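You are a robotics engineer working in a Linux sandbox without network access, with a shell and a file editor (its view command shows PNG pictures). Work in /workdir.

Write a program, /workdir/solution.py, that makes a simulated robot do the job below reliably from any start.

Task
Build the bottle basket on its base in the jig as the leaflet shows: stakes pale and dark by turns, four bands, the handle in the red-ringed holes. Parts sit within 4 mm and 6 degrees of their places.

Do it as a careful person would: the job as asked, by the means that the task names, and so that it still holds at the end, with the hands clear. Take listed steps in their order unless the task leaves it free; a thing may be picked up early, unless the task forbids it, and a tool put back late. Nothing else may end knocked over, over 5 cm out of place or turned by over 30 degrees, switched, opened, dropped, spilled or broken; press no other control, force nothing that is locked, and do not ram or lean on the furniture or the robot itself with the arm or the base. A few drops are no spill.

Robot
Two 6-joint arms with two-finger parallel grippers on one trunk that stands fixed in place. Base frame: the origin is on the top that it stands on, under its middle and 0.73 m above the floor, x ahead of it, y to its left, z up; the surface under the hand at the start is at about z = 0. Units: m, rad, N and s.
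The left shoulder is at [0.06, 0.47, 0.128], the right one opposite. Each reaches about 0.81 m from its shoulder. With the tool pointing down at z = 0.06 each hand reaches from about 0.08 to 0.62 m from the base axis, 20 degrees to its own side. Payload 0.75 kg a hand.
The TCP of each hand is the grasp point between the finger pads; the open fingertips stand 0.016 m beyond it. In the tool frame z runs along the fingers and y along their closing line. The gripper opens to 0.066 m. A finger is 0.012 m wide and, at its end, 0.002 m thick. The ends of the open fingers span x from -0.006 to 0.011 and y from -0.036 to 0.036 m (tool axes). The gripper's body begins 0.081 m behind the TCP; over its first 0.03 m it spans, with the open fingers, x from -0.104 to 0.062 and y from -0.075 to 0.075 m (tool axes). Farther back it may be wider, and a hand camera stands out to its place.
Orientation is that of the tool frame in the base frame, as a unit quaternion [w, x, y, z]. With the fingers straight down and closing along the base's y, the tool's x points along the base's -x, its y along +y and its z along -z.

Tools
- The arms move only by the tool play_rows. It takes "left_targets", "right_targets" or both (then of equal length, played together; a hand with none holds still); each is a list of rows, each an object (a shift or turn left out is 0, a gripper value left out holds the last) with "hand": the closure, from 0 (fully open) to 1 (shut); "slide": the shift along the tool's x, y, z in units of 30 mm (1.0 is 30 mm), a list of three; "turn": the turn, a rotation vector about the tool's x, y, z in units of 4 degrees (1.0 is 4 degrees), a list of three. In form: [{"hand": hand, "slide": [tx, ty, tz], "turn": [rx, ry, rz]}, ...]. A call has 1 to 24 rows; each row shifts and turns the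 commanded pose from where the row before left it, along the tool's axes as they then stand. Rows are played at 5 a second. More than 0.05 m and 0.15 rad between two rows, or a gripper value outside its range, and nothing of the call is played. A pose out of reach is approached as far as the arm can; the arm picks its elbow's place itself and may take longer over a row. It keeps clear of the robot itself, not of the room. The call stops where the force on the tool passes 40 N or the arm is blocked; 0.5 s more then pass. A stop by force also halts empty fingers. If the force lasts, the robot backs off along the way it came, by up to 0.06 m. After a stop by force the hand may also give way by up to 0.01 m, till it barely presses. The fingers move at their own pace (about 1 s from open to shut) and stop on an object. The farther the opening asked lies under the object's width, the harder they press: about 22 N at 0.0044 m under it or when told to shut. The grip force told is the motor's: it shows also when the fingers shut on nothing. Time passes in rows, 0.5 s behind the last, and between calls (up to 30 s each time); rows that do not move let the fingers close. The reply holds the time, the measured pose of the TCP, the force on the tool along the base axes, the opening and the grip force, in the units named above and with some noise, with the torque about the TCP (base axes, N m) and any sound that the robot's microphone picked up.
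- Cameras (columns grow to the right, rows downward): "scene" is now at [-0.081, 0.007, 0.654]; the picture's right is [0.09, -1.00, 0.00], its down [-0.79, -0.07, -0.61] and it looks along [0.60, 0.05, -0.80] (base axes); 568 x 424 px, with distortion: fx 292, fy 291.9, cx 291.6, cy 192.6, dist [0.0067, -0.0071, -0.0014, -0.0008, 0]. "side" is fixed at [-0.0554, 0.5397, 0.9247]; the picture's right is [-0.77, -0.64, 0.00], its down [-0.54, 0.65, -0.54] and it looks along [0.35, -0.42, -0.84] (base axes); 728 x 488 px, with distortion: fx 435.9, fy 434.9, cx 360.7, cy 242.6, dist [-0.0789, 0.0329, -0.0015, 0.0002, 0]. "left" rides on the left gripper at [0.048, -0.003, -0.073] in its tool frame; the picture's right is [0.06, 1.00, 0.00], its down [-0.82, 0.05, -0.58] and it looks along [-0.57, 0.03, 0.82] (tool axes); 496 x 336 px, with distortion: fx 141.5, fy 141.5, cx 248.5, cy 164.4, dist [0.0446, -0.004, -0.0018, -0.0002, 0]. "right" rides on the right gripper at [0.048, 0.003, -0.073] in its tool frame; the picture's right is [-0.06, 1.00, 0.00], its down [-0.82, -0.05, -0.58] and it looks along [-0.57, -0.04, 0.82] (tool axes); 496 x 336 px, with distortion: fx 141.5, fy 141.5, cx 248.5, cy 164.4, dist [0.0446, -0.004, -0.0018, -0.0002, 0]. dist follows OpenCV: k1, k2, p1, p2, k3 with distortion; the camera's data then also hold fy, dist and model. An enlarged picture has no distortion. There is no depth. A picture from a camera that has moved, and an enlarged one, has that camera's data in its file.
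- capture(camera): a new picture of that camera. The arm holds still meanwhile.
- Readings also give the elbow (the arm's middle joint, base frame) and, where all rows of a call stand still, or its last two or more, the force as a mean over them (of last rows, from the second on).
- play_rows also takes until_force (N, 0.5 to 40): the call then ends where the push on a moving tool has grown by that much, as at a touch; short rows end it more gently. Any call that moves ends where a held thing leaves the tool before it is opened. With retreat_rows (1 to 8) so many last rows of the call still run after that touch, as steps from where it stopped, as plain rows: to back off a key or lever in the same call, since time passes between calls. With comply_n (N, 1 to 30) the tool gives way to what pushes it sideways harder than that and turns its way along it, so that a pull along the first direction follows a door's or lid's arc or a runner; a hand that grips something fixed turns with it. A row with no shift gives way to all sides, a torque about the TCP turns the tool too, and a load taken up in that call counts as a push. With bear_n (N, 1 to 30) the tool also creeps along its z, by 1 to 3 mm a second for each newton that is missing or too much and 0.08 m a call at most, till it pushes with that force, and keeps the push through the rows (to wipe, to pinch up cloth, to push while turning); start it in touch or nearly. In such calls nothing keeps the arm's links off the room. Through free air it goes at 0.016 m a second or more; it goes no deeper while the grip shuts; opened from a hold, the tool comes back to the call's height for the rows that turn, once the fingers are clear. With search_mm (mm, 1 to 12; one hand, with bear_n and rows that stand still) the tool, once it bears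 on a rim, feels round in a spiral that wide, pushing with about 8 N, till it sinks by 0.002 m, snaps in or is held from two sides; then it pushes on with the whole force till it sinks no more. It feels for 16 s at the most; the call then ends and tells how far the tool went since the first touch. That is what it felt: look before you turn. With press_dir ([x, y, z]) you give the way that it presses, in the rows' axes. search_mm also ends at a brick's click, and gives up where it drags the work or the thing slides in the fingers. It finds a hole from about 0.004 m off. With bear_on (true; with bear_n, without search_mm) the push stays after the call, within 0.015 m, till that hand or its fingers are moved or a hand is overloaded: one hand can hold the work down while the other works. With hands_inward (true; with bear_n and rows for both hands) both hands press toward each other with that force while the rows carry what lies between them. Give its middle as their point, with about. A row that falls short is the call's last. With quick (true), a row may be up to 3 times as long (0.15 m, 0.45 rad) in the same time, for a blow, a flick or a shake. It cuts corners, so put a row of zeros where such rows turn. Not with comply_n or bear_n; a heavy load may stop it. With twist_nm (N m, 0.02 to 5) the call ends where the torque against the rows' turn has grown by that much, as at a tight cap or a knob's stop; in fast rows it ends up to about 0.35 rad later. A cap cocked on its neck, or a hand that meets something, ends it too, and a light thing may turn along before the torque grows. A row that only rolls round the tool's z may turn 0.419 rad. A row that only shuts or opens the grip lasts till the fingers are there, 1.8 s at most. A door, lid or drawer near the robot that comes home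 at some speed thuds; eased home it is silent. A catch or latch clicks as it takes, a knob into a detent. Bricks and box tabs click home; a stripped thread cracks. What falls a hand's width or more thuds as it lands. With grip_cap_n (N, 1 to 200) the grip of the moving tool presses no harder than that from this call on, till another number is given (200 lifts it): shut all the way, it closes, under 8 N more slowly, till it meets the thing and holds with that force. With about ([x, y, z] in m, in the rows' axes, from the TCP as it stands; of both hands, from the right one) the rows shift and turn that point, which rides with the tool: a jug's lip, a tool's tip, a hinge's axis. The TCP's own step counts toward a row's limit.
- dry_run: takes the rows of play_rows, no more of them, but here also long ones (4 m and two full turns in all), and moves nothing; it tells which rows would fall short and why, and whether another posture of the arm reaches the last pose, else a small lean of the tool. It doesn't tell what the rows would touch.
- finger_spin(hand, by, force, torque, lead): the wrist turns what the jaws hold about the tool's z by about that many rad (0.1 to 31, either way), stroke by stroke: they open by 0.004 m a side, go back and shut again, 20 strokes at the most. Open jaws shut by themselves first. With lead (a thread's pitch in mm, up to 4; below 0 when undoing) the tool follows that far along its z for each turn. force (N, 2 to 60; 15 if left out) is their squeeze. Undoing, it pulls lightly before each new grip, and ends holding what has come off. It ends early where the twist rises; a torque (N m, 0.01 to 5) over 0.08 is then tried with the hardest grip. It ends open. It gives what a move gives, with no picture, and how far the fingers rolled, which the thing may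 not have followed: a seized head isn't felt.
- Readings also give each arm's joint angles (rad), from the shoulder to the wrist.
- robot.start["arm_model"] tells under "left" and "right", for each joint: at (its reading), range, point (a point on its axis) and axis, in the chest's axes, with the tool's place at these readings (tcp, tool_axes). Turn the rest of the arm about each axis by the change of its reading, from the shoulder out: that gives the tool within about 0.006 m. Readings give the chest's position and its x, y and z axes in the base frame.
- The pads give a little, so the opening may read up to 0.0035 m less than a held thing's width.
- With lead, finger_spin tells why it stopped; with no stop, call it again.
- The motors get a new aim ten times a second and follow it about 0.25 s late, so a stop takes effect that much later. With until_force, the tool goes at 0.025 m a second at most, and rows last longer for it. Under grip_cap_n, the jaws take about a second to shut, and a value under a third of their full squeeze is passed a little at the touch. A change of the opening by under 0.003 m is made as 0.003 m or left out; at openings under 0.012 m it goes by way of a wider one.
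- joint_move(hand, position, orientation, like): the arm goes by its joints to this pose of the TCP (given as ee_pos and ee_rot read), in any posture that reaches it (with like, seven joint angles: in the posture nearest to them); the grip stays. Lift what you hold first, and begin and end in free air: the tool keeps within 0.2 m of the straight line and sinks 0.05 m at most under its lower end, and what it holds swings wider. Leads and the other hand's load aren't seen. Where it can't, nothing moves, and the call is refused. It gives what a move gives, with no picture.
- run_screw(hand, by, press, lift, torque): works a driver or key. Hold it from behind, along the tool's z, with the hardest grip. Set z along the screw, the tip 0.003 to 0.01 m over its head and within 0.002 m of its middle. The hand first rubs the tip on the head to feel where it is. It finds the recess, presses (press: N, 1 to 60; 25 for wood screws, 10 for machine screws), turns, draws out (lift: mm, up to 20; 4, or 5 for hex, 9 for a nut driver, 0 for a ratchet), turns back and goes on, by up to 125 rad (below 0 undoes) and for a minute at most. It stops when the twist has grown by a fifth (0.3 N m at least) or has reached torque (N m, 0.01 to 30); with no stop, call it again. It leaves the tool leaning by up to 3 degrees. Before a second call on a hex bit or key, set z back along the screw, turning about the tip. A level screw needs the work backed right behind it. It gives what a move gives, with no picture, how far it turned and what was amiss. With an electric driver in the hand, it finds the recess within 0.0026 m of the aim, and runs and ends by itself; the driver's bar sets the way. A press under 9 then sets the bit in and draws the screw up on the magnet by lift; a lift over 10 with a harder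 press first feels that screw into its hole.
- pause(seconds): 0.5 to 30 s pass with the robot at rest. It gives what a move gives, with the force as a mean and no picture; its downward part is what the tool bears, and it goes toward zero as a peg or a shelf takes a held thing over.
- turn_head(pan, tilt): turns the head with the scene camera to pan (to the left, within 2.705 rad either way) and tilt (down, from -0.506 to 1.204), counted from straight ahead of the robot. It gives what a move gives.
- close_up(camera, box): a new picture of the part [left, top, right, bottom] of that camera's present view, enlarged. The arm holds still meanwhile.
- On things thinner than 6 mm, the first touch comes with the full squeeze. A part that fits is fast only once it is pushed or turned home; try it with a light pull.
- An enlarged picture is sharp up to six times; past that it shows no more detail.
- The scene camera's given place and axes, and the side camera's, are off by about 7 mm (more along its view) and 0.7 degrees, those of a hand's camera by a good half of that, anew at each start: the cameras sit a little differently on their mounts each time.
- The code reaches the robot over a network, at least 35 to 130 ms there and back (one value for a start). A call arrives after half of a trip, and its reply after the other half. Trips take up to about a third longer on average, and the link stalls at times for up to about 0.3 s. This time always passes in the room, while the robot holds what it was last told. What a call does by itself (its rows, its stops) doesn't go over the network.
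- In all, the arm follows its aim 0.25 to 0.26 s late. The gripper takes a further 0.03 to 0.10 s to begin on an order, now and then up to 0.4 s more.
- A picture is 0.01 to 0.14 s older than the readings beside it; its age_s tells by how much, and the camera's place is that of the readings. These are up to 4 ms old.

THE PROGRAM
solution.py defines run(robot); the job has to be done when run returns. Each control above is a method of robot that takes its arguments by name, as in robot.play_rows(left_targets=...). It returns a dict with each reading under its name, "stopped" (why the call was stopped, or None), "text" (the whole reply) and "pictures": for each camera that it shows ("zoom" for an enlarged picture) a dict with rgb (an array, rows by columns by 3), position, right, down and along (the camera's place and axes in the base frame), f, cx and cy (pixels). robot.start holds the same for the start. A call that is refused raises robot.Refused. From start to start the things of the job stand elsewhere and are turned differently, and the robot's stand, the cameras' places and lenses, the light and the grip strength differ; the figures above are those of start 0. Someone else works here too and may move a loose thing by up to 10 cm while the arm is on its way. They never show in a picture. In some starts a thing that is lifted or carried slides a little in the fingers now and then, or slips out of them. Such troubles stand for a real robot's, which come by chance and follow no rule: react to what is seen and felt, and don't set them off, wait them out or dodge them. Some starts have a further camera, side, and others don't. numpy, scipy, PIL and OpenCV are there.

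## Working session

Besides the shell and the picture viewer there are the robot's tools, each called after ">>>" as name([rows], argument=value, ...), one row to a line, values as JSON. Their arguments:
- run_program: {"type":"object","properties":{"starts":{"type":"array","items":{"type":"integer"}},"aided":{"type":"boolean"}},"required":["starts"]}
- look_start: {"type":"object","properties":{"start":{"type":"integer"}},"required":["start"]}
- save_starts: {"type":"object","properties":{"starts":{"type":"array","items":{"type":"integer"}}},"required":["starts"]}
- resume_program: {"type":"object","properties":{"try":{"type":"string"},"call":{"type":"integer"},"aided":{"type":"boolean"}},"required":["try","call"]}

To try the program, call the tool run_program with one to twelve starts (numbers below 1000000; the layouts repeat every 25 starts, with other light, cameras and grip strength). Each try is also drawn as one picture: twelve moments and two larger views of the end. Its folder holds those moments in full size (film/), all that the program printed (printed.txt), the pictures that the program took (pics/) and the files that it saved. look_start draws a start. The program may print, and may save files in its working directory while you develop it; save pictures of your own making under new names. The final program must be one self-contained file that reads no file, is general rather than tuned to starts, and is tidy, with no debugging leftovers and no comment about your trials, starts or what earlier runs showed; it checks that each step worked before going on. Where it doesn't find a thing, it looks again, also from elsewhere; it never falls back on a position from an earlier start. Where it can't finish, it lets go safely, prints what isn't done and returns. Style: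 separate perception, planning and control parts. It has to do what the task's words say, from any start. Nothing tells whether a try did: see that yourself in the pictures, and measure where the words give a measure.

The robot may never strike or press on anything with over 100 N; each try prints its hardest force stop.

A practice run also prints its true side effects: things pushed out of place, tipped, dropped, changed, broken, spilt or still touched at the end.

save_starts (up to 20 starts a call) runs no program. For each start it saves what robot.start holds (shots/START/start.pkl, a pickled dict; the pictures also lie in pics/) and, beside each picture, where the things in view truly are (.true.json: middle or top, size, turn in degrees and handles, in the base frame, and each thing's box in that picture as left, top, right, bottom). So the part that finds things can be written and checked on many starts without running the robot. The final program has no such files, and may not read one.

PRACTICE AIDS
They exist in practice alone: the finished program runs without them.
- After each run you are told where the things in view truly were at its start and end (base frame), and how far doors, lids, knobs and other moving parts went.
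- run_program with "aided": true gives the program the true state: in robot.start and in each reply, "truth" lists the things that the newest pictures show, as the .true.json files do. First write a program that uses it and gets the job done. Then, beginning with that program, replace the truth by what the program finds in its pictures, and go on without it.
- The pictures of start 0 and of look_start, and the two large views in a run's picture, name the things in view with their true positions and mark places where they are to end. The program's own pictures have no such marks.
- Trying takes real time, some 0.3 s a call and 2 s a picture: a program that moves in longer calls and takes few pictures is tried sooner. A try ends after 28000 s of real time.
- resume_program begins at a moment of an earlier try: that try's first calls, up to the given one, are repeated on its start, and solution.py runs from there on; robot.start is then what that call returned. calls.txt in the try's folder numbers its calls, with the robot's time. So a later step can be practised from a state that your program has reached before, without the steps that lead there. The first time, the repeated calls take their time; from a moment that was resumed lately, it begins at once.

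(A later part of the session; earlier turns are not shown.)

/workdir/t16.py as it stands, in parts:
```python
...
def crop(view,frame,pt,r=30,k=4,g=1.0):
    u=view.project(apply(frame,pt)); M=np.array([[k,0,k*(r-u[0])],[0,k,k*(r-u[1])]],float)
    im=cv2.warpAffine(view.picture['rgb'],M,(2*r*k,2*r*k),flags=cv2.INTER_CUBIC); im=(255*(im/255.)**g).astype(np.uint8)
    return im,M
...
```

>>> run_program(starts=[125,126,128,130,133,135,137,139,141,144,147,149])

```text
start 125: the program ran to its end; ended at 978 s after 902 calls; force stops 0; side effects: none; picture: runs/048_start125/film.png
truly, at the start (base frame, m): pale stake middle [0.4, 0.311, 0.069], turned -90.0 degrees; pale stake middle [0.44, 0.311, 0.069], turned -90.0 degrees; pale stake middle [0.4, 0.277, 0.069], turned -90.0 degrees; pale stake middle [0.44, 0.277, 0.069], turned -90.0 degrees; pale stake middle [0.4, 0.243, 0.069], turned -90.0 degrees; pale stake middle [0.441, 0.242, 0.069], turned -90.0 degrees; pale stake middle [0.399, 0.208, 0.069], turned -90.0 degrees; pale stake middle [0.44, 0.209, 0.069], turned -90.0 degrees; dark stake middle [0.4, -0.091, 0.069], turned -90.0 degrees; dark stake middle [0.44, -0.091, 0.069], turned -90.0 degrees; dark stake middle [0.4, -0.125, 0.069], turned -90.0 degrees; dark stake middle [0.44, -0.125, 0.069], turned -90.0 degrees; dark stake middle [0.4, -0.159, 0.069], turned -90.0 degrees; dark stake middle [0.44, -0.159, 0.069], turned -90.0 degrees; black woven band middle [0.164, -0.105, 0.012], turned -83.0 degrees; striped woven band middle [0.273, 0.474, 0.012], turned 179.0 degrees
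truly, at the end (base frame, m): pale stake middle [0.377, 0.006, 0.073], turned -120.0 degrees; pale stake middle [0.408, 0.082, 0.073], turned -131.0 degrees; pale stake middle [0.409, 0.038, 0.073], turned -94.0 degrees; pale stake middle [0.301, 0.038, 0.073], turned -145.0 degrees; pale stake middle [0.332, 0.006, 0.073], turned -108.0 degrees; pale stake middle [0.302, 0.082, 0.073], turned -89.0 degrees; pale stake middle [0.377, 0.113, 0.073], turned -91.0 degrees; pale stake middle [0.333, 0.113, 0.073], turned -109.0 degrees; dark stake middle [0.396, 0.019, 0.073], turned -80.0 degrees; dark stake middle [0.314, 0.019, 0.073], turned -71.0 degrees; dark stake middle [0.413, 0.06, 0.073], turned -106.0 degrees; dark stake middle [0.297, 0.06, 0.073], turned -68.0 degrees; dark stake middle [0.396, 0.101, 0.073], turned -43.0 degrees; dark stake middle [0.314, 0.101, 0.073], turned -66.0 degrees; black woven band middle [0.355, 0.058, 0.038], turned -151.0 degrees; striped woven band middle [0.357, 0.059, 0.062], turned -115.0 degrees
The basket is built.

start 126: the program ran to its end; ended at 959 s after 873 calls; force stops 0; side effects: none; picture: runs/048_start126/film.png
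truly, at the start (base frame, m): pale stake middle [0.4, 0.211, 0.069], turned -90.0 degrees; pale stake middle [0.44, 0.211, 0.069], turned -90.0 degrees; pale stake middle [0.4, 0.177, 0.069], turned -90.0 degrees; pale stake middle [0.44, 0.177, 0.069], turned -90.0 degrees; pale stake middle [0.4, 0.143, 0.069], turned -90.0 degrees; pale stake middle [0.441, 0.142, 0.069], turned -90.0 degrees; pale stake middle [0.399, 0.108, 0.069], turned -90.0 degrees; pale stake middle [0.44, 0.109, 0.069], turned -90.0 degrees; dark stake middle [0.4, -0.191, 0.069], turned -90.0 degrees; dark stake middle [0.44, -0.191, 0.069], turned -90.0 degrees; dark stake middle [0.4, -0.225, 0.069], turned -90.0 degrees; dark stake middle [0.44, -0.225, 0.069], turned -90.0 degrees; dark stake middle [0.4, -0.259, 0.069], turned -90.0 degrees; dark stake middle [0.44, -0.259, 0.069], turned -90.0 degrees; black woven band middle [0.267, -0.244, 0.012], turned -125.0 degrees; striped woven band middle [0.234, 0.38, 0.012], turned 168.0 degrees
truly, at the end (base frame, m): pale stake middle [0.376, -0.092, 0.073], turned -121.0 degrees; pale stake middle [0.333, -0.091, 0.073], turned -75.0 degrees; pale stake middle [0.409, -0.062, 0.073], turned -48.0 degrees; pale stake middle [0.301, -0.062, 0.073], turned -126.0 degrees; pale stake middle [0.408, -0.018, 0.073], turned -70.0 degrees; pale stake middle [0.301, -0.018, 0.073], turned -78.0 degrees; pale stake middle [0.377, 0.014, 0.073], turned -99.0 degrees; pale stake middle [0.333, 0.014, 0.073], turned -104.0 degrees; dark stake middle [0.396, -0.081, 0.073], turned -92.0 degrees; dark stake middle [0.314, -0.079, 0.073], turned -78.0 degrees; dark stake middle [0.413, -0.04, 0.073], turned -85.0 degrees; dark stake middle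 [0.297, -0.04, 0.073], turned -70.0 degrees; dark stake middle [0.396, 0.001, 0.073], turned -22.0 degrees; dark stake middle [0.314, 0.001, 0.073], turned -73.0 degrees; black woven band middle [0.354, -0.042, 0.038], turned -150.0 degrees; striped woven band middle [0.355, -0.041, 0.062], turned -103.0 degrees
Trying again, because the red band was not gripped.
The basket is built.

start 128: the program ran to its end; ended at 1101 s after 989 calls; force stops 0; side effects: none; picture: runs/048_start128/film.png
truly, at the start (base frame, m): pale stake middle [0.4, 0.311, 0.069], turned -90.0 degrees; pale stake middle [0.44, 0.311, 0.069], turned -90.0 degrees; pale stake middle [0.4, 0.277, 0.069], turned -90.0 degrees; pale stake middle [0.44, 0.277, 0.069], turned -90.0 degrees; pale stake middle [0.4, 0.243, 0.069], turned -90.0 degrees; pale stake middle [0.441, 0.242, 0.069], turned -90.0 degrees; pale stake middle [0.399, 0.208, 0.069], turned -90.0 degrees; pale stake middle [0.44, 0.209, 0.069], turned -90.0 degrees; dark stake middle [0.4, -0.091, 0.069], turned -90.0 degrees; dark stake middle [0.44, -0.091, 0.069], turned -90.0 degrees; dark stake middle [0.4, -0.125, 0.069], turned -90.0 degrees; dark stake middle [0.44, -0.125, 0.069], turned -90.0 degrees; dark stake middle [0.4, -0.159, 0.069], turned -90.0 degrees; dark stake middle [0.44, -0.159, 0.069], turned -90.0 degrees; black woven band middle [0.147, -0.041, 0.012], turned -74.0 degrees; striped woven band middle [0.242, 0.463, 0.012], turned 166.0 degrees
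truly, at the end (base frame, m): pale stake middle [0.378, 0.007, 0.073], turned -121.0 degrees; pale stake middle [0.409, 0.084, 0.073], turned -131.0 degrees; pale stake middle [0.409, 0.039, 0.073], turned -95.0 degrees; pale stake middle [0.302, 0.038, 0.073], turned -143.0 degrees; pale stake middle [0.333, 0.007, 0.073], turned -107.0 degrees; pale stake middle [0.301, 0.083, 0.073], turned -87.0 degrees; pale stake middle [0.377, 0.115, 0.073], turned -96.0 degrees; pale stake middle [0.333, 0.114, 0.073], turned -107.0 degrees; dark stake middle [0.396, 0.102, 0.073], turned -65.0 degrees; dark stake middle [0.315, 0.02, 0.073], turned -72.0 degrees; dark stake middle [0.314, 0.102, 0.073], turned -69.0 degrees; dark stake middle [0.299, 0.061, 0.073], turned -69.0 degrees; dark stake middle [0.413, 0.062, 0.073], turned -47.0 degrees; dark stake middle [0.396, 0.02, 0.073], turned -79.0 degrees; black woven band middle [0.354, 0.059, 0.038], turned -146.0 degrees; striped woven band middle [0.355, 0.06, 0.062], turned -122.0 degrees
The basket is built.

start 130: the program ran to its end; ended at 1102 s after 1009 calls; force stops 0; side effects: none; picture: runs/048_start130/film.png
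truly, at the start (base frame, m): pale stake middle [0.4, 0.311, 0.069], turned -90.0 degrees; pale stake middle [0.44, 0.311, 0.069], turned -90.0 degrees; pale stake middle [0.4, 0.277, 0.069], turned -90.0 degrees; pale stake middle [0.44, 0.277, 0.069], turned -90.0 degrees; pale stake middle [0.4, 0.243, 0.069], turned -90.0 degrees; pale stake middle [0.441, 0.242, 0.069], turned -90.0 degrees; pale stake middle [0.399, 0.208, 0.069], turned -90.0 degrees; pale stake middle [0.44, 0.209, 0.069], turned -90.0 degrees; dark stake middle [0.4, -0.091, 0.069], turned -90.0 degrees; dark stake middle [0.44, -0.091, 0.069], turned -90.0 degrees; dark stake middle [0.4, -0.125, 0.069], turned -90.0 degrees; dark stake middle [0.44, -0.125, 0.069], turned -90.0 degrees; dark stake middle [0.4, -0.159, 0.069], turned -90.0 degrees; dark stake middle [0.44, -0.159, 0.069], turned -90.0 degrees; black woven band middle [0.234, -0.124, 0.012], turned -109.0 degrees; striped woven band middle [0.274, 0.515, 0.012], turned 21.0 degrees
truly, at the end (base frame, m): pale stake middle [0.377, 0.007, 0.073], turned -111.0 degrees; pale stake middle [0.409, 0.082, 0.073], turned -129.0 degrees; pale stake middle [0.409, 0.038, 0.073], turned -75.0 degrees; pale stake middle [0.302, 0.039, 0.073], turned -145.0 degrees; pale stake middle [0.333, 0.007, 0.073], turned -84.0 degrees; pale stake middle [0.302, 0.083, 0.073], turned -88.0 degrees; pale stake middle [0.378, 0.114, 0.073], turned -96.0 degrees; pale stake middle [0.333, 0.114, 0.073], turned -101.0 degrees; dark stake middle [0.396, 0.019, 0.073], turned -82.0 degrees; dark stake middle [0.314, 0.02, 0.073], turned -73.0 degrees; dark stake middle [0.413, 0.06, 0.073], turned -107.0 degrees; dark stake middle [0.297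, 0.061, 0.073], turned -70.0 degrees; dark stake middle [0.396, 0.101, 0.073], turned -43.0 degrees; dark stake middle [0.314, 0.102, 0.073], turned -66.0 degrees; black woven band middle [0.355, 0.059, 0.038], turned -168.0 degrees; striped woven band middle [0.355, 0.061, 0.062], turned 69.0 degrees
The basket is built.

start 133: the program ran to its end; ended at 1150 s after 1015 calls; force stops 0; side effects: none; picture: runs/048_start133/film.png
truly, at the start (base frame, m): pale stake middle [0.4, 0.311, 0.069], turned -90.0 degrees; pale stake middle [0.44, 0.311, 0.069], turned -90.0 degrees; pale stake middle [0.4, 0.277, 0.069], turned -90.0 degrees; pale stake middle [0.44, 0.277, 0.069], turned -90.0 degrees; pale stake middle [0.4, 0.243, 0.069], turned -90.0 degrees; pale stake middle [0.441, 0.242, 0.069], turned -90.0 degrees; pale stake middle [0.399, 0.208, 0.069], turned -90.0 degrees; pale stake middle [0.44, 0.209, 0.069], turned -90.0 degrees; dark stake middle [0.4, -0.091, 0.069], turned -90.0 degrees; dark stake middle [0.44, -0.091, 0.069], turned -90.0 degrees; dark stake middle [0.4, -0.125, 0.069], turned -90.0 degrees; dark stake middle [0.44, -0.125, 0.069], turned -90.0 degrees; dark stake middle [0.4, -0.159, 0.069], turned -90.0 degrees; dark stake middle [0.44, -0.159, 0.069], turned -90.0 degrees; black woven band middle [0.234, -0.11, 0.012], turned -14.0 degrees; striped woven band middle [0.343, 0.432, 0.012], turned 43.0 degrees
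truly, at the end (base frame, m): pale stake middle [0.377, 0.007, 0.073], turned -129.0 degrees; pale stake middle [0.409, 0.083, 0.073], turned -129.0 degrees; pale stake middle [0.407, 0.04, 0.073], turned -93.0 degrees; pale stake middle [0.301, 0.038, 0.073], turned -146.0 degrees; pale stake middle [0.333, 0.007, 0.073], turned -109.0 degrees; pale stake middle [0.301, 0.083, 0.073], turned -75.0 degrees; pale stake middle [0.377, 0.114, 0.073], turned -94.0 degrees; pale stake middle [0.333, 0.114, 0.073], turned -107.0 degrees; dark stake middle [0.396, 0.101, 0.073], turned -82.0 degrees; dark stake middle [0.314, 0.019, 0.073], turned -73.0 degrees; dark stake middle [0.314, 0.101, 0.073], turned -99.0 degrees; dark stake middle [0.297, 0.06, 0.073], turned -70.0 degrees; dark stake middle [0.413, 0.06, 0.073], turned -109.0 degrees; dark stake middle [0.396, 0.019, 0.073], turned -81.0 degrees; black woven band middle [0.355, 0.059, 0.038], turned -67.0 degrees; striped woven band middle [0.355, 0.06, 0.062], turned 59.0 degrees
The basket is built.

start 135: the program ran to its end; ended at 1105 s after 1017 calls; force stops 0; side effects: none; picture: runs/048_start135/film.png
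truly, at the start (base frame, m): pale stake middle [0.4, 0.311, 0.069], turned -90.0 degrees; pale stake middle [0.44, 0.311, 0.069], turned -90.0 degrees; pale stake middle [0.4, 0.277, 0.069], turned -90.0 degrees; pale stake middle [0.44, 0.277, 0.069], turned -90.0 degrees; pale stake middle [0.4, 0.243, 0.069], turned -90.0 degrees; pale stake middle [0.441, 0.242, 0.069], turned -90.0 degrees; pale stake middle [0.399, 0.208, 0.069], turned -90.0 degrees; pale stake middle [0.44, 0.209, 0.069], turned -90.0 degrees; dark stake middle [0.4, -0.091, 0.069], turned -90.0 degrees; dark stake middle [0.44, -0.091, 0.069], turned -90.0 degrees; dark stake middle [0.4, -0.125, 0.069], turned -90.0 degrees; dark stake middle [0.44, -0.125, 0.069], turned -90.0 degrees; dark stake middle [0.4, -0.159, 0.069], turned -90.0 degrees; dark stake middle [0.44, -0.159, 0.069], turned -90.0 degrees; black woven band middle [0.211, -0.111, 0.012], turned -167.0 degrees; striped woven band middle [0.246, 0.444, 0.012], turned -147.0 degrees
truly, at the end (base frame, m): pale stake middle [0.377, 0.006, 0.073], turned -128.0 degrees; pale stake middle [0.409, 0.082, 0.073], turned -129.0 degrees; pale stake middle [0.409, 0.038, 0.073], turned -92.0 degrees; pale stake middle [0.302, 0.037, 0.073], turned -149.0 degrees; pale stake middle [0.333, 0.006, 0.073], turned -108.0 degrees; pale stake middle [0.301, 0.082, 0.073], turned -93.0 degrees; pale stake middle [0.377, 0.113, 0.073], turned -103.0 degrees; pale stake middle [0.333, 0.114, 0.073], turned -101.0 degrees; dark stake middle [0.396, 0.019, 0.073], turned -81.0 degrees; dark stake middle [0.314, 0.019, 0.073], turned -71.0 degrees; dark stake middle [0.413, 0.06, 0.073], turned -104.0 degrees; dark stake middle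 [0.297, 0.06, 0.073], turned -69.0 degrees; dark stake middle [0.396, 0.101, 0.073], turned -40.0 degrees; dark stake middle [0.314, 0.101, 0.073], turned -66.0 degrees; black woven band middle [0.354, 0.059, 0.038], turned 136.0 degrees; striped woven band middle [0.357, 0.061, 0.062], turned -71.0 degrees
The basket is built.

start 137: the program ran to its end; ended at 1040 s after 967 calls; force stops 0; side effects: none; picture: runs/048_start137/film.png
truly, at the start (base frame, m): pale stake middle [0.4, 0.311, 0.069], turned -90.0 degrees; pale stake middle [0.44, 0.311, 0.069], turned -90.0 degrees; pale stake middle [0.4, 0.277, 0.069], turned -90.0 degrees; pale stake middle [0.44, 0.277, 0.069], turned -90.0 degrees; pale stake middle [0.4, 0.243, 0.069], turned -90.0 degrees; pale stake middle [0.441, 0.242, 0.069], turned -90.0 degrees; pale stake middle [0.399, 0.208, 0.069], turned -90.0 degrees; pale stake middle [0.44, 0.209, 0.069], turned -90.0 degrees; dark stake middle [0.4, -0.091, 0.069], turned -90.0 degrees; dark stake middle [0.44, -0.091, 0.069], turned -90.0 degrees; dark stake middle [0.4, -0.125, 0.069], turned -90.0 degrees; dark stake middle [0.44, -0.125, 0.069], turned -90.0 degrees; dark stake middle [0.4, -0.159, 0.069], turned -90.0 degrees; dark stake middle [0.44, -0.159, 0.069], turned -90.0 degrees; black woven band middle [0.148, -0.061, 0.012], turned -113.0 degrees; striped woven band middle [0.353, 0.453, 0.012], turned 150.0 degrees
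truly, at the end (base frame, m): pale stake middle [0.378, 0.007, 0.073], turned -130.0 degrees; pale stake middle [0.409, 0.083, 0.073], turned -130.0 degrees; pale stake middle [0.409, 0.039, 0.073], turned -94.0 degrees; pale stake middle [0.302, 0.038, 0.073], turned -171.0 degrees; pale stake middle [0.333, 0.007, 0.073], turned -109.0 degrees; pale stake middle [0.301, 0.082, 0.073], turned -88.0 degrees; pale stake middle [0.376, 0.112, 0.073], turned -96.0 degrees; pale stake middle [0.332, 0.114, 0.073], turned -110.0 degrees; dark stake middle [0.394, 0.1, 0.073], turned -90.0 degrees; dark stake middle [0.314, 0.019, 0.073], turned -71.0 degrees; dark stake middle [0.314, 0.102, 0.073], turned -98.0 degrees; dark stake middle [0.297, 0.06, 0.073], turned -71.0 degrees; dark stake middle [0.413, 0.061, 0.073], turned -47.0 degrees; dark stake middle [0.396, 0.02, 0.073], turned -79.0 degrees; black woven band middle [0.354, 0.059, 0.038], turned 177.0 degrees; striped woven band middle [0.356, 0.059, 0.062], turned 151.0 degrees
The basket is built.

start 139: the program ran to its end; ended at 1084 s after 976 calls; force stops 0; side effects: none; picture: runs/048_start139/film.png
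truly, at the start (base frame, m): pale stake middle [0.4, 0.311, 0.069], turned -90.0 degrees; pale stake middle [0.44, 0.311, 0.069], turned -90.0 degrees; pale stake middle [0.4, 0.277, 0.069], turned -90.0 degrees; pale stake middle [0.44, 0.277, 0.069], turned -90.0 degrees; pale stake middle [0.4, 0.243, 0.069], turned -90.0 degrees; pale stake middle [0.441, 0.242, 0.069], turned -90.0 degrees; pale stake middle [0.399, 0.208, 0.069], turned -90.0 degrees; pale stake middle [0.44, 0.209, 0.069], turned -90.0 degrees; dark stake middle [0.4, -0.091, 0.069], turned -90.0 degrees; dark stake middle [0.44, -0.091, 0.069], turned -90.0 degrees; dark stake middle [0.4, -0.125, 0.069], turned -90.0 degrees; dark stake middle [0.44, -0.125, 0.069], turned -90.0 degrees; dark stake middle [0.4, -0.159, 0.069], turned -90.0 degrees; dark stake middle [0.44, -0.159, 0.069], turned -90.0 degrees; black woven band middle [0.172, -0.059, 0.012], turned -87.0 degrees; striped woven band middle [0.347, 0.506, 0.012], turned 52.0 degrees
truly, at the end (base frame, m): pale stake middle [0.376, 0.007, 0.073], turned -107.0 degrees; pale stake middle [0.408, 0.082, 0.073], turned -132.0 degrees; pale stake middle [0.408, 0.038, 0.073], turned -69.0 degrees; pale stake middle [0.301, 0.038, 0.073], turned -146.0 degrees; pale stake middle [0.332, 0.007, 0.073], turned -81.0 degrees; pale stake middle [0.301, 0.082, 0.073], turned -82.0 degrees; pale stake middle [0.376, 0.114, 0.073], turned -90.0 degrees; pale stake middle [0.332, 0.114, 0.073], turned -101.0 degrees; dark stake middle [0.395, 0.019, 0.073], turned -81.0 degrees; dark stake middle [0.313, 0.019, 0.073], turned -72.0 degrees; dark stake middle [0.412, 0.06, 0.073], turned -108.0 degrees; dark stake middle [0.296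, 0.06, 0.073], turned -69.0 degrees; dark stake middle [0.395, 0.101, 0.073], turned -44.0 degrees; dark stake middle [0.313, 0.102, 0.073], turned -69.0 degrees; black woven band middle [0.356, 0.061, 0.038], turned -155.0 degrees; striped woven band middle [0.356, 0.061, 0.062], turned 50.0 degrees
The basket is built.

start 141: the program ran to its end; ended at 949 s after 842 calls; force stops 0; side effects: none; picture: runs/048_start141/film.png
truly, at the start (base frame, m): pale stake middle [0.35, 0.211, 0.069], turned -90.0 degrees; pale stake middle [0.39, 0.211, 0.069], turned -90.0 degrees; pale stake middle [0.35, 0.177, 0.069], turned -90.0 degrees; pale stake middle [0.39, 0.177, 0.069], turned -90.0 degrees; pale stake middle [0.35, 0.143, 0.069], turned -90.0 degrees; pale stake middle [0.391, 0.142, 0.069], turned -90.0 degrees; pale stake middle [0.349, 0.108, 0.069], turned -90.0 degrees; pale stake middle [0.39, 0.109, 0.069], turned -90.0 degrees; dark stake middle [0.35, -0.191, 0.069], turned -90.0 degrees; dark stake middle [0.39, -0.191, 0.069], turned -90.0 degrees; dark stake middle [0.35, -0.225, 0.069], turned -90.0 degrees; dark stake middle [0.39, -0.225, 0.069], turned -90.0 degrees; dark stake middle [0.35, -0.259, 0.069], turned -90.0 degrees; dark stake middle [0.39, -0.259, 0.069], turned -90.0 degrees; black woven band middle [0.088, -0.166, 0.012], turned 111.0 degrees; striped woven band middle [0.242, 0.356, 0.012], turned 122.0 degrees
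truly, at the end (base frame, m): pale stake middle [0.327, -0.094, 0.073], turned -61.0 degrees; pale stake middle [0.282, -0.092, 0.073], turned -82.0 degrees; pale stake middle [0.359, -0.062, 0.073], turned -103.0 degrees; pale stake middle [0.251, -0.062, 0.073], turned -124.0 degrees; pale stake middle [0.357, -0.018, 0.073], turned -75.0 degrees; pale stake middle [0.252, -0.018, 0.073], turned -73.0 degrees; pale stake middle [0.327, 0.013, 0.073], turned -105.0 degrees; pale stake middle [0.283, 0.013, 0.073], turned -109.0 degrees; dark stake middle [0.346, -0.081, 0.073], turned -80.0 degrees; dark stake middle [0.264, -0.081, 0.073], turned -73.0 degrees; dark stake middle [0.363, -0.04, 0.073], turned -109.0 degrees; dark stake middle [0.247, -0.04, 0.073], turned -60.0 degrees; dark stake middle [0.346, 0.0, 0.073], turned -110.0 degrees; dark stake middle [0.264, 0.001, 0.073], turned -82.0 degrees; black woven band middle [0.304, -0.04, 0.038], turned 27.0 degrees; striped woven band middle [0.304, -0.041, 0.062], turned -140.0 degrees
The basket is built.

start 144: the program ran to its end; ended at 1108 s after 987 calls; force stops 0; side effects: none; picture: runs/048_start144/film.png
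truly, at the start (base frame, m): pale stake middle [0.4, 0.261, 0.069], turned -90.0 degrees; pale stake middle [0.44, 0.261, 0.069], turned -90.0 degrees; pale stake middle [0.4, 0.227, 0.069], turned -90.0 degrees; pale stake middle [0.44, 0.227, 0.069], turned -90.0 degrees; pale stake middle [0.4, 0.193, 0.069], turned -90.0 degrees; pale stake middle [0.441, 0.192, 0.069], turned -90.0 degrees; pale stake middle [0.399, 0.158, 0.069], turned -90.0 degrees; pale stake middle [0.44, 0.159, 0.069], turned -90.0 degrees; dark stake middle [0.4, -0.141, 0.069], turned -90.0 degrees; dark stake middle [0.44, -0.141, 0.069], turned -90.0 degrees; dark stake middle [0.4, -0.175, 0.069], turned -90.0 degrees; dark stake middle [0.44, -0.175, 0.069], turned -90.0 degrees; dark stake middle [0.4, -0.209, 0.069], turned -90.0 degrees; dark stake middle [0.44, -0.209, 0.069], turned -90.0 degrees; black woven band middle [0.118, -0.158, 0.012], turned -134.0 degrees; striped woven band middle [0.353, 0.418, 0.012], turned 88.0 degrees
truly, at the end (base frame, m): pale stake middle [0.377, -0.044, 0.073], turned -106.0 degrees; pale stake middle [0.332, -0.041, 0.073], turned -104.0 degrees; pale stake middle [0.409, -0.012, 0.073], turned -64.0 degrees; pale stake middle [0.302, -0.012, 0.073], turned -120.0 degrees; pale stake middle [0.409, 0.032, 0.073], turned -108.0 degrees; pale stake middle [0.302, 0.032, 0.073], turned -81.0 degrees; pale stake middle [0.378, 0.063, 0.073], turned -96.0 degrees; pale stake middle [0.334, 0.064, 0.073], turned -110.0 degrees; dark stake middle [0.396, -0.031, 0.073], turned -83.0 degrees; dark stake middle [0.316, -0.03, 0.073], turned -74.0 degrees; dark stake middle [0.413, 0.01, 0.073], turned -83.0 degrees; dark stake middle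 [0.298, 0.01, 0.073], turned -75.0 degrees; dark stake middle [0.397, 0.051, 0.073], turned -110.0 degrees; dark stake middle [0.315, 0.052, 0.073], turned -71.0 degrees; black woven band middle [0.355, 0.01, 0.038], turned 151.0 degrees; striped woven band middle [0.355, 0.01, 0.062], turned 92.0 degrees
The basket is built.

start 147: the program ran to its end; ended at 1169 s after 1099 calls; force stops 0; side effects: none; picture: runs/048_start147/film.png
truly, at the start (base frame, m): pale stake middle [0.4, 0.161, 0.069], turned -90.0 degrees; pale stake middle [0.44, 0.161, 0.069], turned -90.0 degrees; pale stake middle [0.4, 0.127, 0.069], turned -90.0 degrees; pale stake middle [0.44, 0.127, 0.069], turned -90.0 degrees; pale stake middle [0.4, 0.093, 0.069], turned -90.0 degrees; pale stake middle [0.441, 0.092, 0.069], turned -90.0 degrees; pale stake middle [0.399, 0.058, 0.069], turned -90.0 degrees; pale stake middle [0.44, 0.059, 0.069], turned -90.0 degrees; dark stake middle [0.4, -0.241, 0.069], turned -90.0 degrees; dark stake middle [0.44, -0.241, 0.069], turned -90.0 degrees; dark stake middle [0.4, -0.275, 0.069], turned -90.0 degrees; dark stake middle [0.44, -0.275, 0.069], turned -90.0 degrees; dark stake middle [0.4, -0.309, 0.069], turned -90.0 degrees; dark stake middle [0.44, -0.309, 0.069], turned -90.0 degrees; black woven band middle [0.166, -0.256, 0.012], turned -106.0 degrees; striped woven band middle [0.37, 0.292, 0.012], turned 3.0 degrees
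truly, at the end (base frame, m): pale stake middle [0.408, -0.066, 0.073], turned -75.0 degrees; pale stake middle [0.376, -0.038, 0.073], turned -98.0 degrees; pale stake middle [0.303, -0.113, 0.073], turned -87.0 degrees; pale stake middle [0.303, -0.068, 0.073], turned -78.0 degrees; pale stake middle [0.333, -0.143, 0.073], turned -105.0 degrees; pale stake middle [0.333, -0.038, 0.073], turned -109.0 degrees; pale stake middle [0.378, -0.142, 0.073], turned -116.0 degrees; pale stake middle [0.409, -0.111, 0.073], turned -82.0 degrees; dark stake middle [0.315, -0.049, 0.073], turned -72.0 degrees; dark stake middle [0.315, -0.129, 0.073], turned -69.0 degrees; dark stake middle [0.413, -0.088, 0.073], turned -74.0 degrees; dark stake middle [0.297, -0.089, 0.073], turned -54.0 degrees; dark stake middle [0.395, -0.048, 0.073], turned -29.0 degrees; dark stake middle [0.395, -0.128, 0.073], turned -81.0 degrees; black woven band middle [0.354, -0.091, 0.038], turned 119.0 degrees; striped woven band middle [0.357, -0.091, 0.062], turned 20.0 degrees
Trying again, because the striped band was not gripped.
The basket is built.

start 149: the program ran to its end; ended at 1099 s after 979 calls; force stops 0; side effects: none; picture: runs/048_start149/film.png
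truly, at the start (base frame, m): pale stake middle [0.4, 0.261, 0.069], turned -90.0 degrees; pale stake middle [0.44, 0.261, 0.069], turned -90.0 degrees; pale stake middle [0.4, 0.227, 0.069], turned -90.0 degrees; pale stake middle [0.44, 0.227, 0.069], turned -90.0 degrees; pale stake middle [0.4, 0.193, 0.069], turned -90.0 degrees; pale stake middle [0.441, 0.192, 0.069], turned -90.0 degrees; pale stake middle [0.399, 0.158, 0.069], turned -90.0 degrees; pale stake middle [0.44, 0.159, 0.069], turned -90.0 degrees; dark stake middle [0.4, -0.141, 0.069], turned -90.0 degrees; dark stake middle [0.44, -0.141, 0.069], turned -90.0 degrees; dark stake middle [0.4, -0.175, 0.069], turned -90.0 degrees; dark stake middle [0.44, -0.175, 0.069], turned -90.0 degrees; dark stake middle [0.4, -0.209, 0.069], turned -90.0 degrees; dark stake middle [0.44, -0.209, 0.069], turned -90.0 degrees; black woven band middle [0.132, -0.096, 0.012], turned 90.0 degrees; striped woven band middle [0.295, 0.382, 0.012], turned 164.0 degrees
truly, at the end (base frame, m): pale stake middle [0.378, -0.044, 0.073], turned -120.0 degrees; pale stake middle [0.333, -0.042, 0.073], turned -90.0 degrees; pale stake middle [0.409, -0.012, 0.073], turned -96.0 degrees; pale stake middle [0.302, -0.012, 0.073], turned -123.0 degrees; pale stake middle [0.409, 0.032, 0.073], turned -68.0 degrees; pale stake middle [0.303, 0.031, 0.073], turned -75.0 degrees; pale stake middle [0.378, 0.064, 0.073], turned -97.0 degrees; pale stake middle [0.333, 0.063, 0.073], turned -99.0 degrees; dark stake middle [0.396, -0.031, 0.073], turned -84.0 degrees; dark stake middle [0.314, -0.031, 0.073], turned -76.0 degrees; dark stake middle [0.413, 0.01, 0.073], turned -111.0 degrees; dark stake middle [0.297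, 0.01, 0.073], turned -72.0 degrees; dark stake middle [0.396, 0.051, 0.073], turned -112.0 degrees; dark stake middle [0.314, 0.051, 0.073], turned -70.0 degrees; black woven band middle [0.356, 0.009, 0.038], turned 17.0 degrees; striped woven band middle [0.356, 0.011, 0.062], turned -148.0 degrees
The basket is built.
```

```bash
cd /workdir && ls runs/048_start125 runs/048_start125/film; ls runs/048_start125/pics | sort -n | tail -6; cat runs/048_start125/printed.txt; tail -5 runs/048_start125/calls.txt; python3 -c "
from PIL import Image
import glob
for f in sorted(glob.glob('runs/048_start125/film/*')): 
    try: print(f, Image.open(f).size)
    except Exception as e: print(f)
print(Image.open('runs/048_start125/film.png').size)"
```

```text
runs/048_start125:
calls.txt
film
film.png
pics
printed.txt
solution.py

runs/048_start125/film:
00_0s.png
01_14s.png
02_65s.png
03_111s.png
04_174s.png
05_268s.png
06_410s.png
07_506s.png
08_613s.png
09_706s.png
10_830s.png
11_978s.png
922_zoom.json
922_zoom.png
940_zoom.json
940_zoom.png
959_zoom.json
959_zoom.png
The basket is built.
898 972.5 s pause
899 973.6 s play_rows
900 974.8 s play_rows
901 977.6 s play_rows
902 977.7 s close_up
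runs/048_start125/film/00_0s.png (640, 400)
runs/048_start125/film/01_14s.png (640, 400)
runs/048_start125/film/02_65s.png (640, 400)
runs/048_start125/film/03_111s.png (640, 400)
runs/048_start125/film/04_174s.png (640, 400)
runs/048_start125/film/05_268s.png (640, 400)
runs/048_start125/film/06_410s.png (640, 400)
runs/048_start125/film/07_506s.png (640, 400)
runs/048_start125/film/08_613s.png (640, 400)
runs/048_start125/film/09_706s.png (640, 400)
runs/048_start125/film/10_830s.png (640, 400)
runs/048_start125/film/11_978s.png (640, 400)
(1280, 1000)
```

View /workdir/runs/048_start147/film.png

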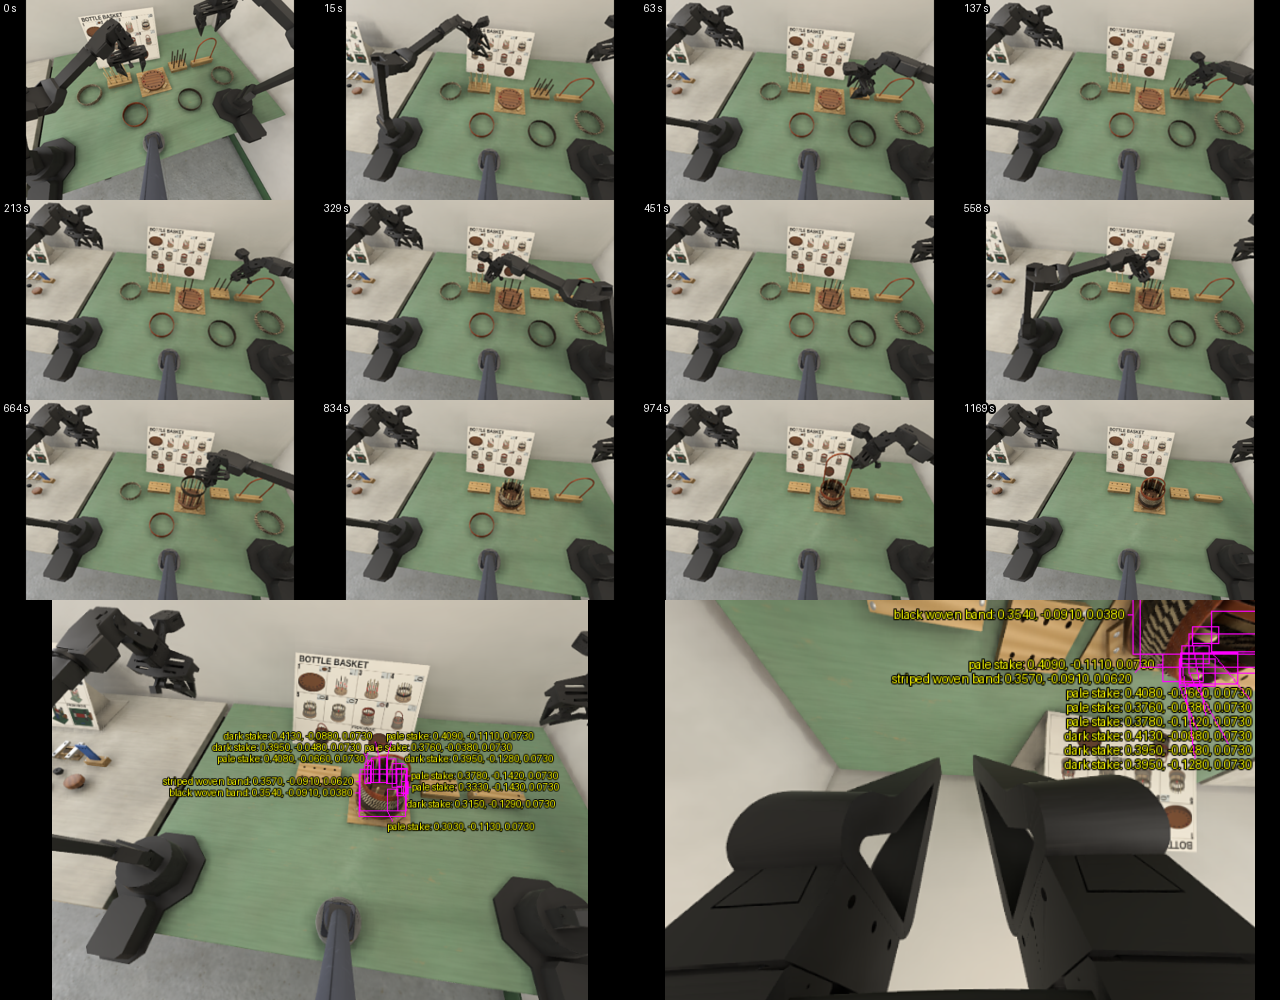

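```bash
cd /workdir && cat > q80.py <<'E'
import sys, glob, os
from PIL import Image, ImageDraw
n=sys.argv[1]
ds=sorted(glob.glob(f'runs/{n}_start*'))
ims=[]
for d in ds:
    f=sorted(glob.glob(d+'/pics/*.png'),key=lambda p:int(os.path.basename(p).split('_')[0]))[-1]
    im=Image.open(f).convert('RGB'); w,h=im.size
    im=im.crop((w//2-h//2,0,w//2+h//2,h)).resize((424,424))
    ImageDraw.Draw(im).text((4,4),d.split('_')[-1]+' '+os.path.basename(f),fill=(255,255,0))
    ims.append(im)
S=Image.new('RGB',(424*4,424*((len(ims)+3)//4)))
for i,im in enumerate(ims): S.paste(im,(424*(i%4),424*(i//4)))
S.save(f'v/end_{n}.png')
E
python3 q80.py 048; cat q63.py; ls shots | tr '\n' ' '; python3 -c "
import json,glob
f=sorted(glob.glob('shots/*/pics/*scene*.true.json'))[0]; print(f); print(open(f).read()[:600])"
```

```text
import pickle,glob,sys,numpy as np
np.set_printoptions(precision=1,suppress=True,linewidth=170)
allv=[]
for d in sorted(sum((glob.glob('runs/%s_*'%p) for p in sys.argv[1:]),[])):
    start,log=pickle.load(open(d+'/rec.pkl','rb'))
    T=[(i,r['truth']) for i,(n,a,r) in enumerate(log) if sum('stake' in t['name'] for t in r.get('truth',[]))>=13]
    first=np.array([t['centre'] for t in start['truth'] if 'dark' in t['name']]).mean(0) if 'truth' in start else None
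    c=np.array([0.355,0.06])+0.05*np.round((first[:2]-(0.065,-0.185)-(0.355,0.06))/0.05)
    def offs(tr):
        o={}
        for t in tr:
            if 'stake' in t['name'] and abs(t['centre'][2]-0.073)<0.002:
                p=np.array(t['centre'][:2])-c; k=int(round((np.arctan2(p[1],p[0])-np.pi/2)/(np.pi/8)))%16; a=np.pi/2+k*np.pi/8
                e=np.array([np.cos(a),np.sin(a)]); v=p-0.058*e
                o[k]=(1e3*v@e,1e3*(v[1]*e[0]-v[0]*e[1]),t['tilt'])
        return o
    o=offs(T[-1][1]); allv+=list(o.values())
    bad=[k for k,v in o.items() if np.hypot(*v[:2])>3.4]
    print(d[5:],len(o),'lean:',sum(np.hypot(*v[:2])>1.5 for v in o.values()),' '.join('%d:(%.1f %.1f |%.1f| t%.0f)'%(k,*o[k][:2],np.hypot(*o[k][:2]),o[k][2]) for k in bad))
    for k in bad:
        h=[(i,np.round(offs(tr)[k][:2],1).tolist()) for i,tr in T if k in offs(tr)]; h=[x for j,x in enumerate(h) if j==0 or np.abs(np.subtract(x[1],h[j-1][1])).max()>0.9]
        print('     ',k,h)
pickle.dump(allv,open('/tmp/allv.pkl','wb'))
import cv2
im=np.full((600,600,3),255,np.uint8); cv2.circle(im,(300,300),240,(0,0,255),1); cv2.circle(im,(300,300),180,(200,200,200),1)
for r,t,_ in allv: cv2.circle(im,(int(300+60*r+np.random.randn()*3),int(300-60*t+np.random.randn()*3)),2,(0,0,0),-1)
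cv2.imwrite('v/a.png',im)
0 1 10 11 12 13 14 15 16 17 18 19 2 22 3 4 47 5 6 7 72 8 9 shots/0/pics/000_scene.true.json
{"time_s": 0.0, "things": [{"name": "pale stake", "centre": [0.4, 0.311, 0.069], "size": [0.007, 0.007, 0.126], "yaw": -90.0, "tilt": 0, "foot_top_z": [0.006, 0.132], "box": [183, 156, 197, 185]}, {"name": "pale stake", "centre": [0.44, 0.311, 0.069], "size": [0.007, 0.007, 0.126], "yaw": -90.0, "tilt": 0, "foot_top_z": [0.006, 0.132], "box": [188, 144, 201, 175]}, {"name": "pale stake", "centre": [0.4, 0.277, 0.069], "size": [0.007, 0.007, 0.126], "yaw": -90.0, "tilt": 0, "foot_top_z": [0.006, 0.132], "box": [197, 157, 209, 186]}, {"name": "pale stake", "centre": [0.44, 0.277, 0.069], "size":
```

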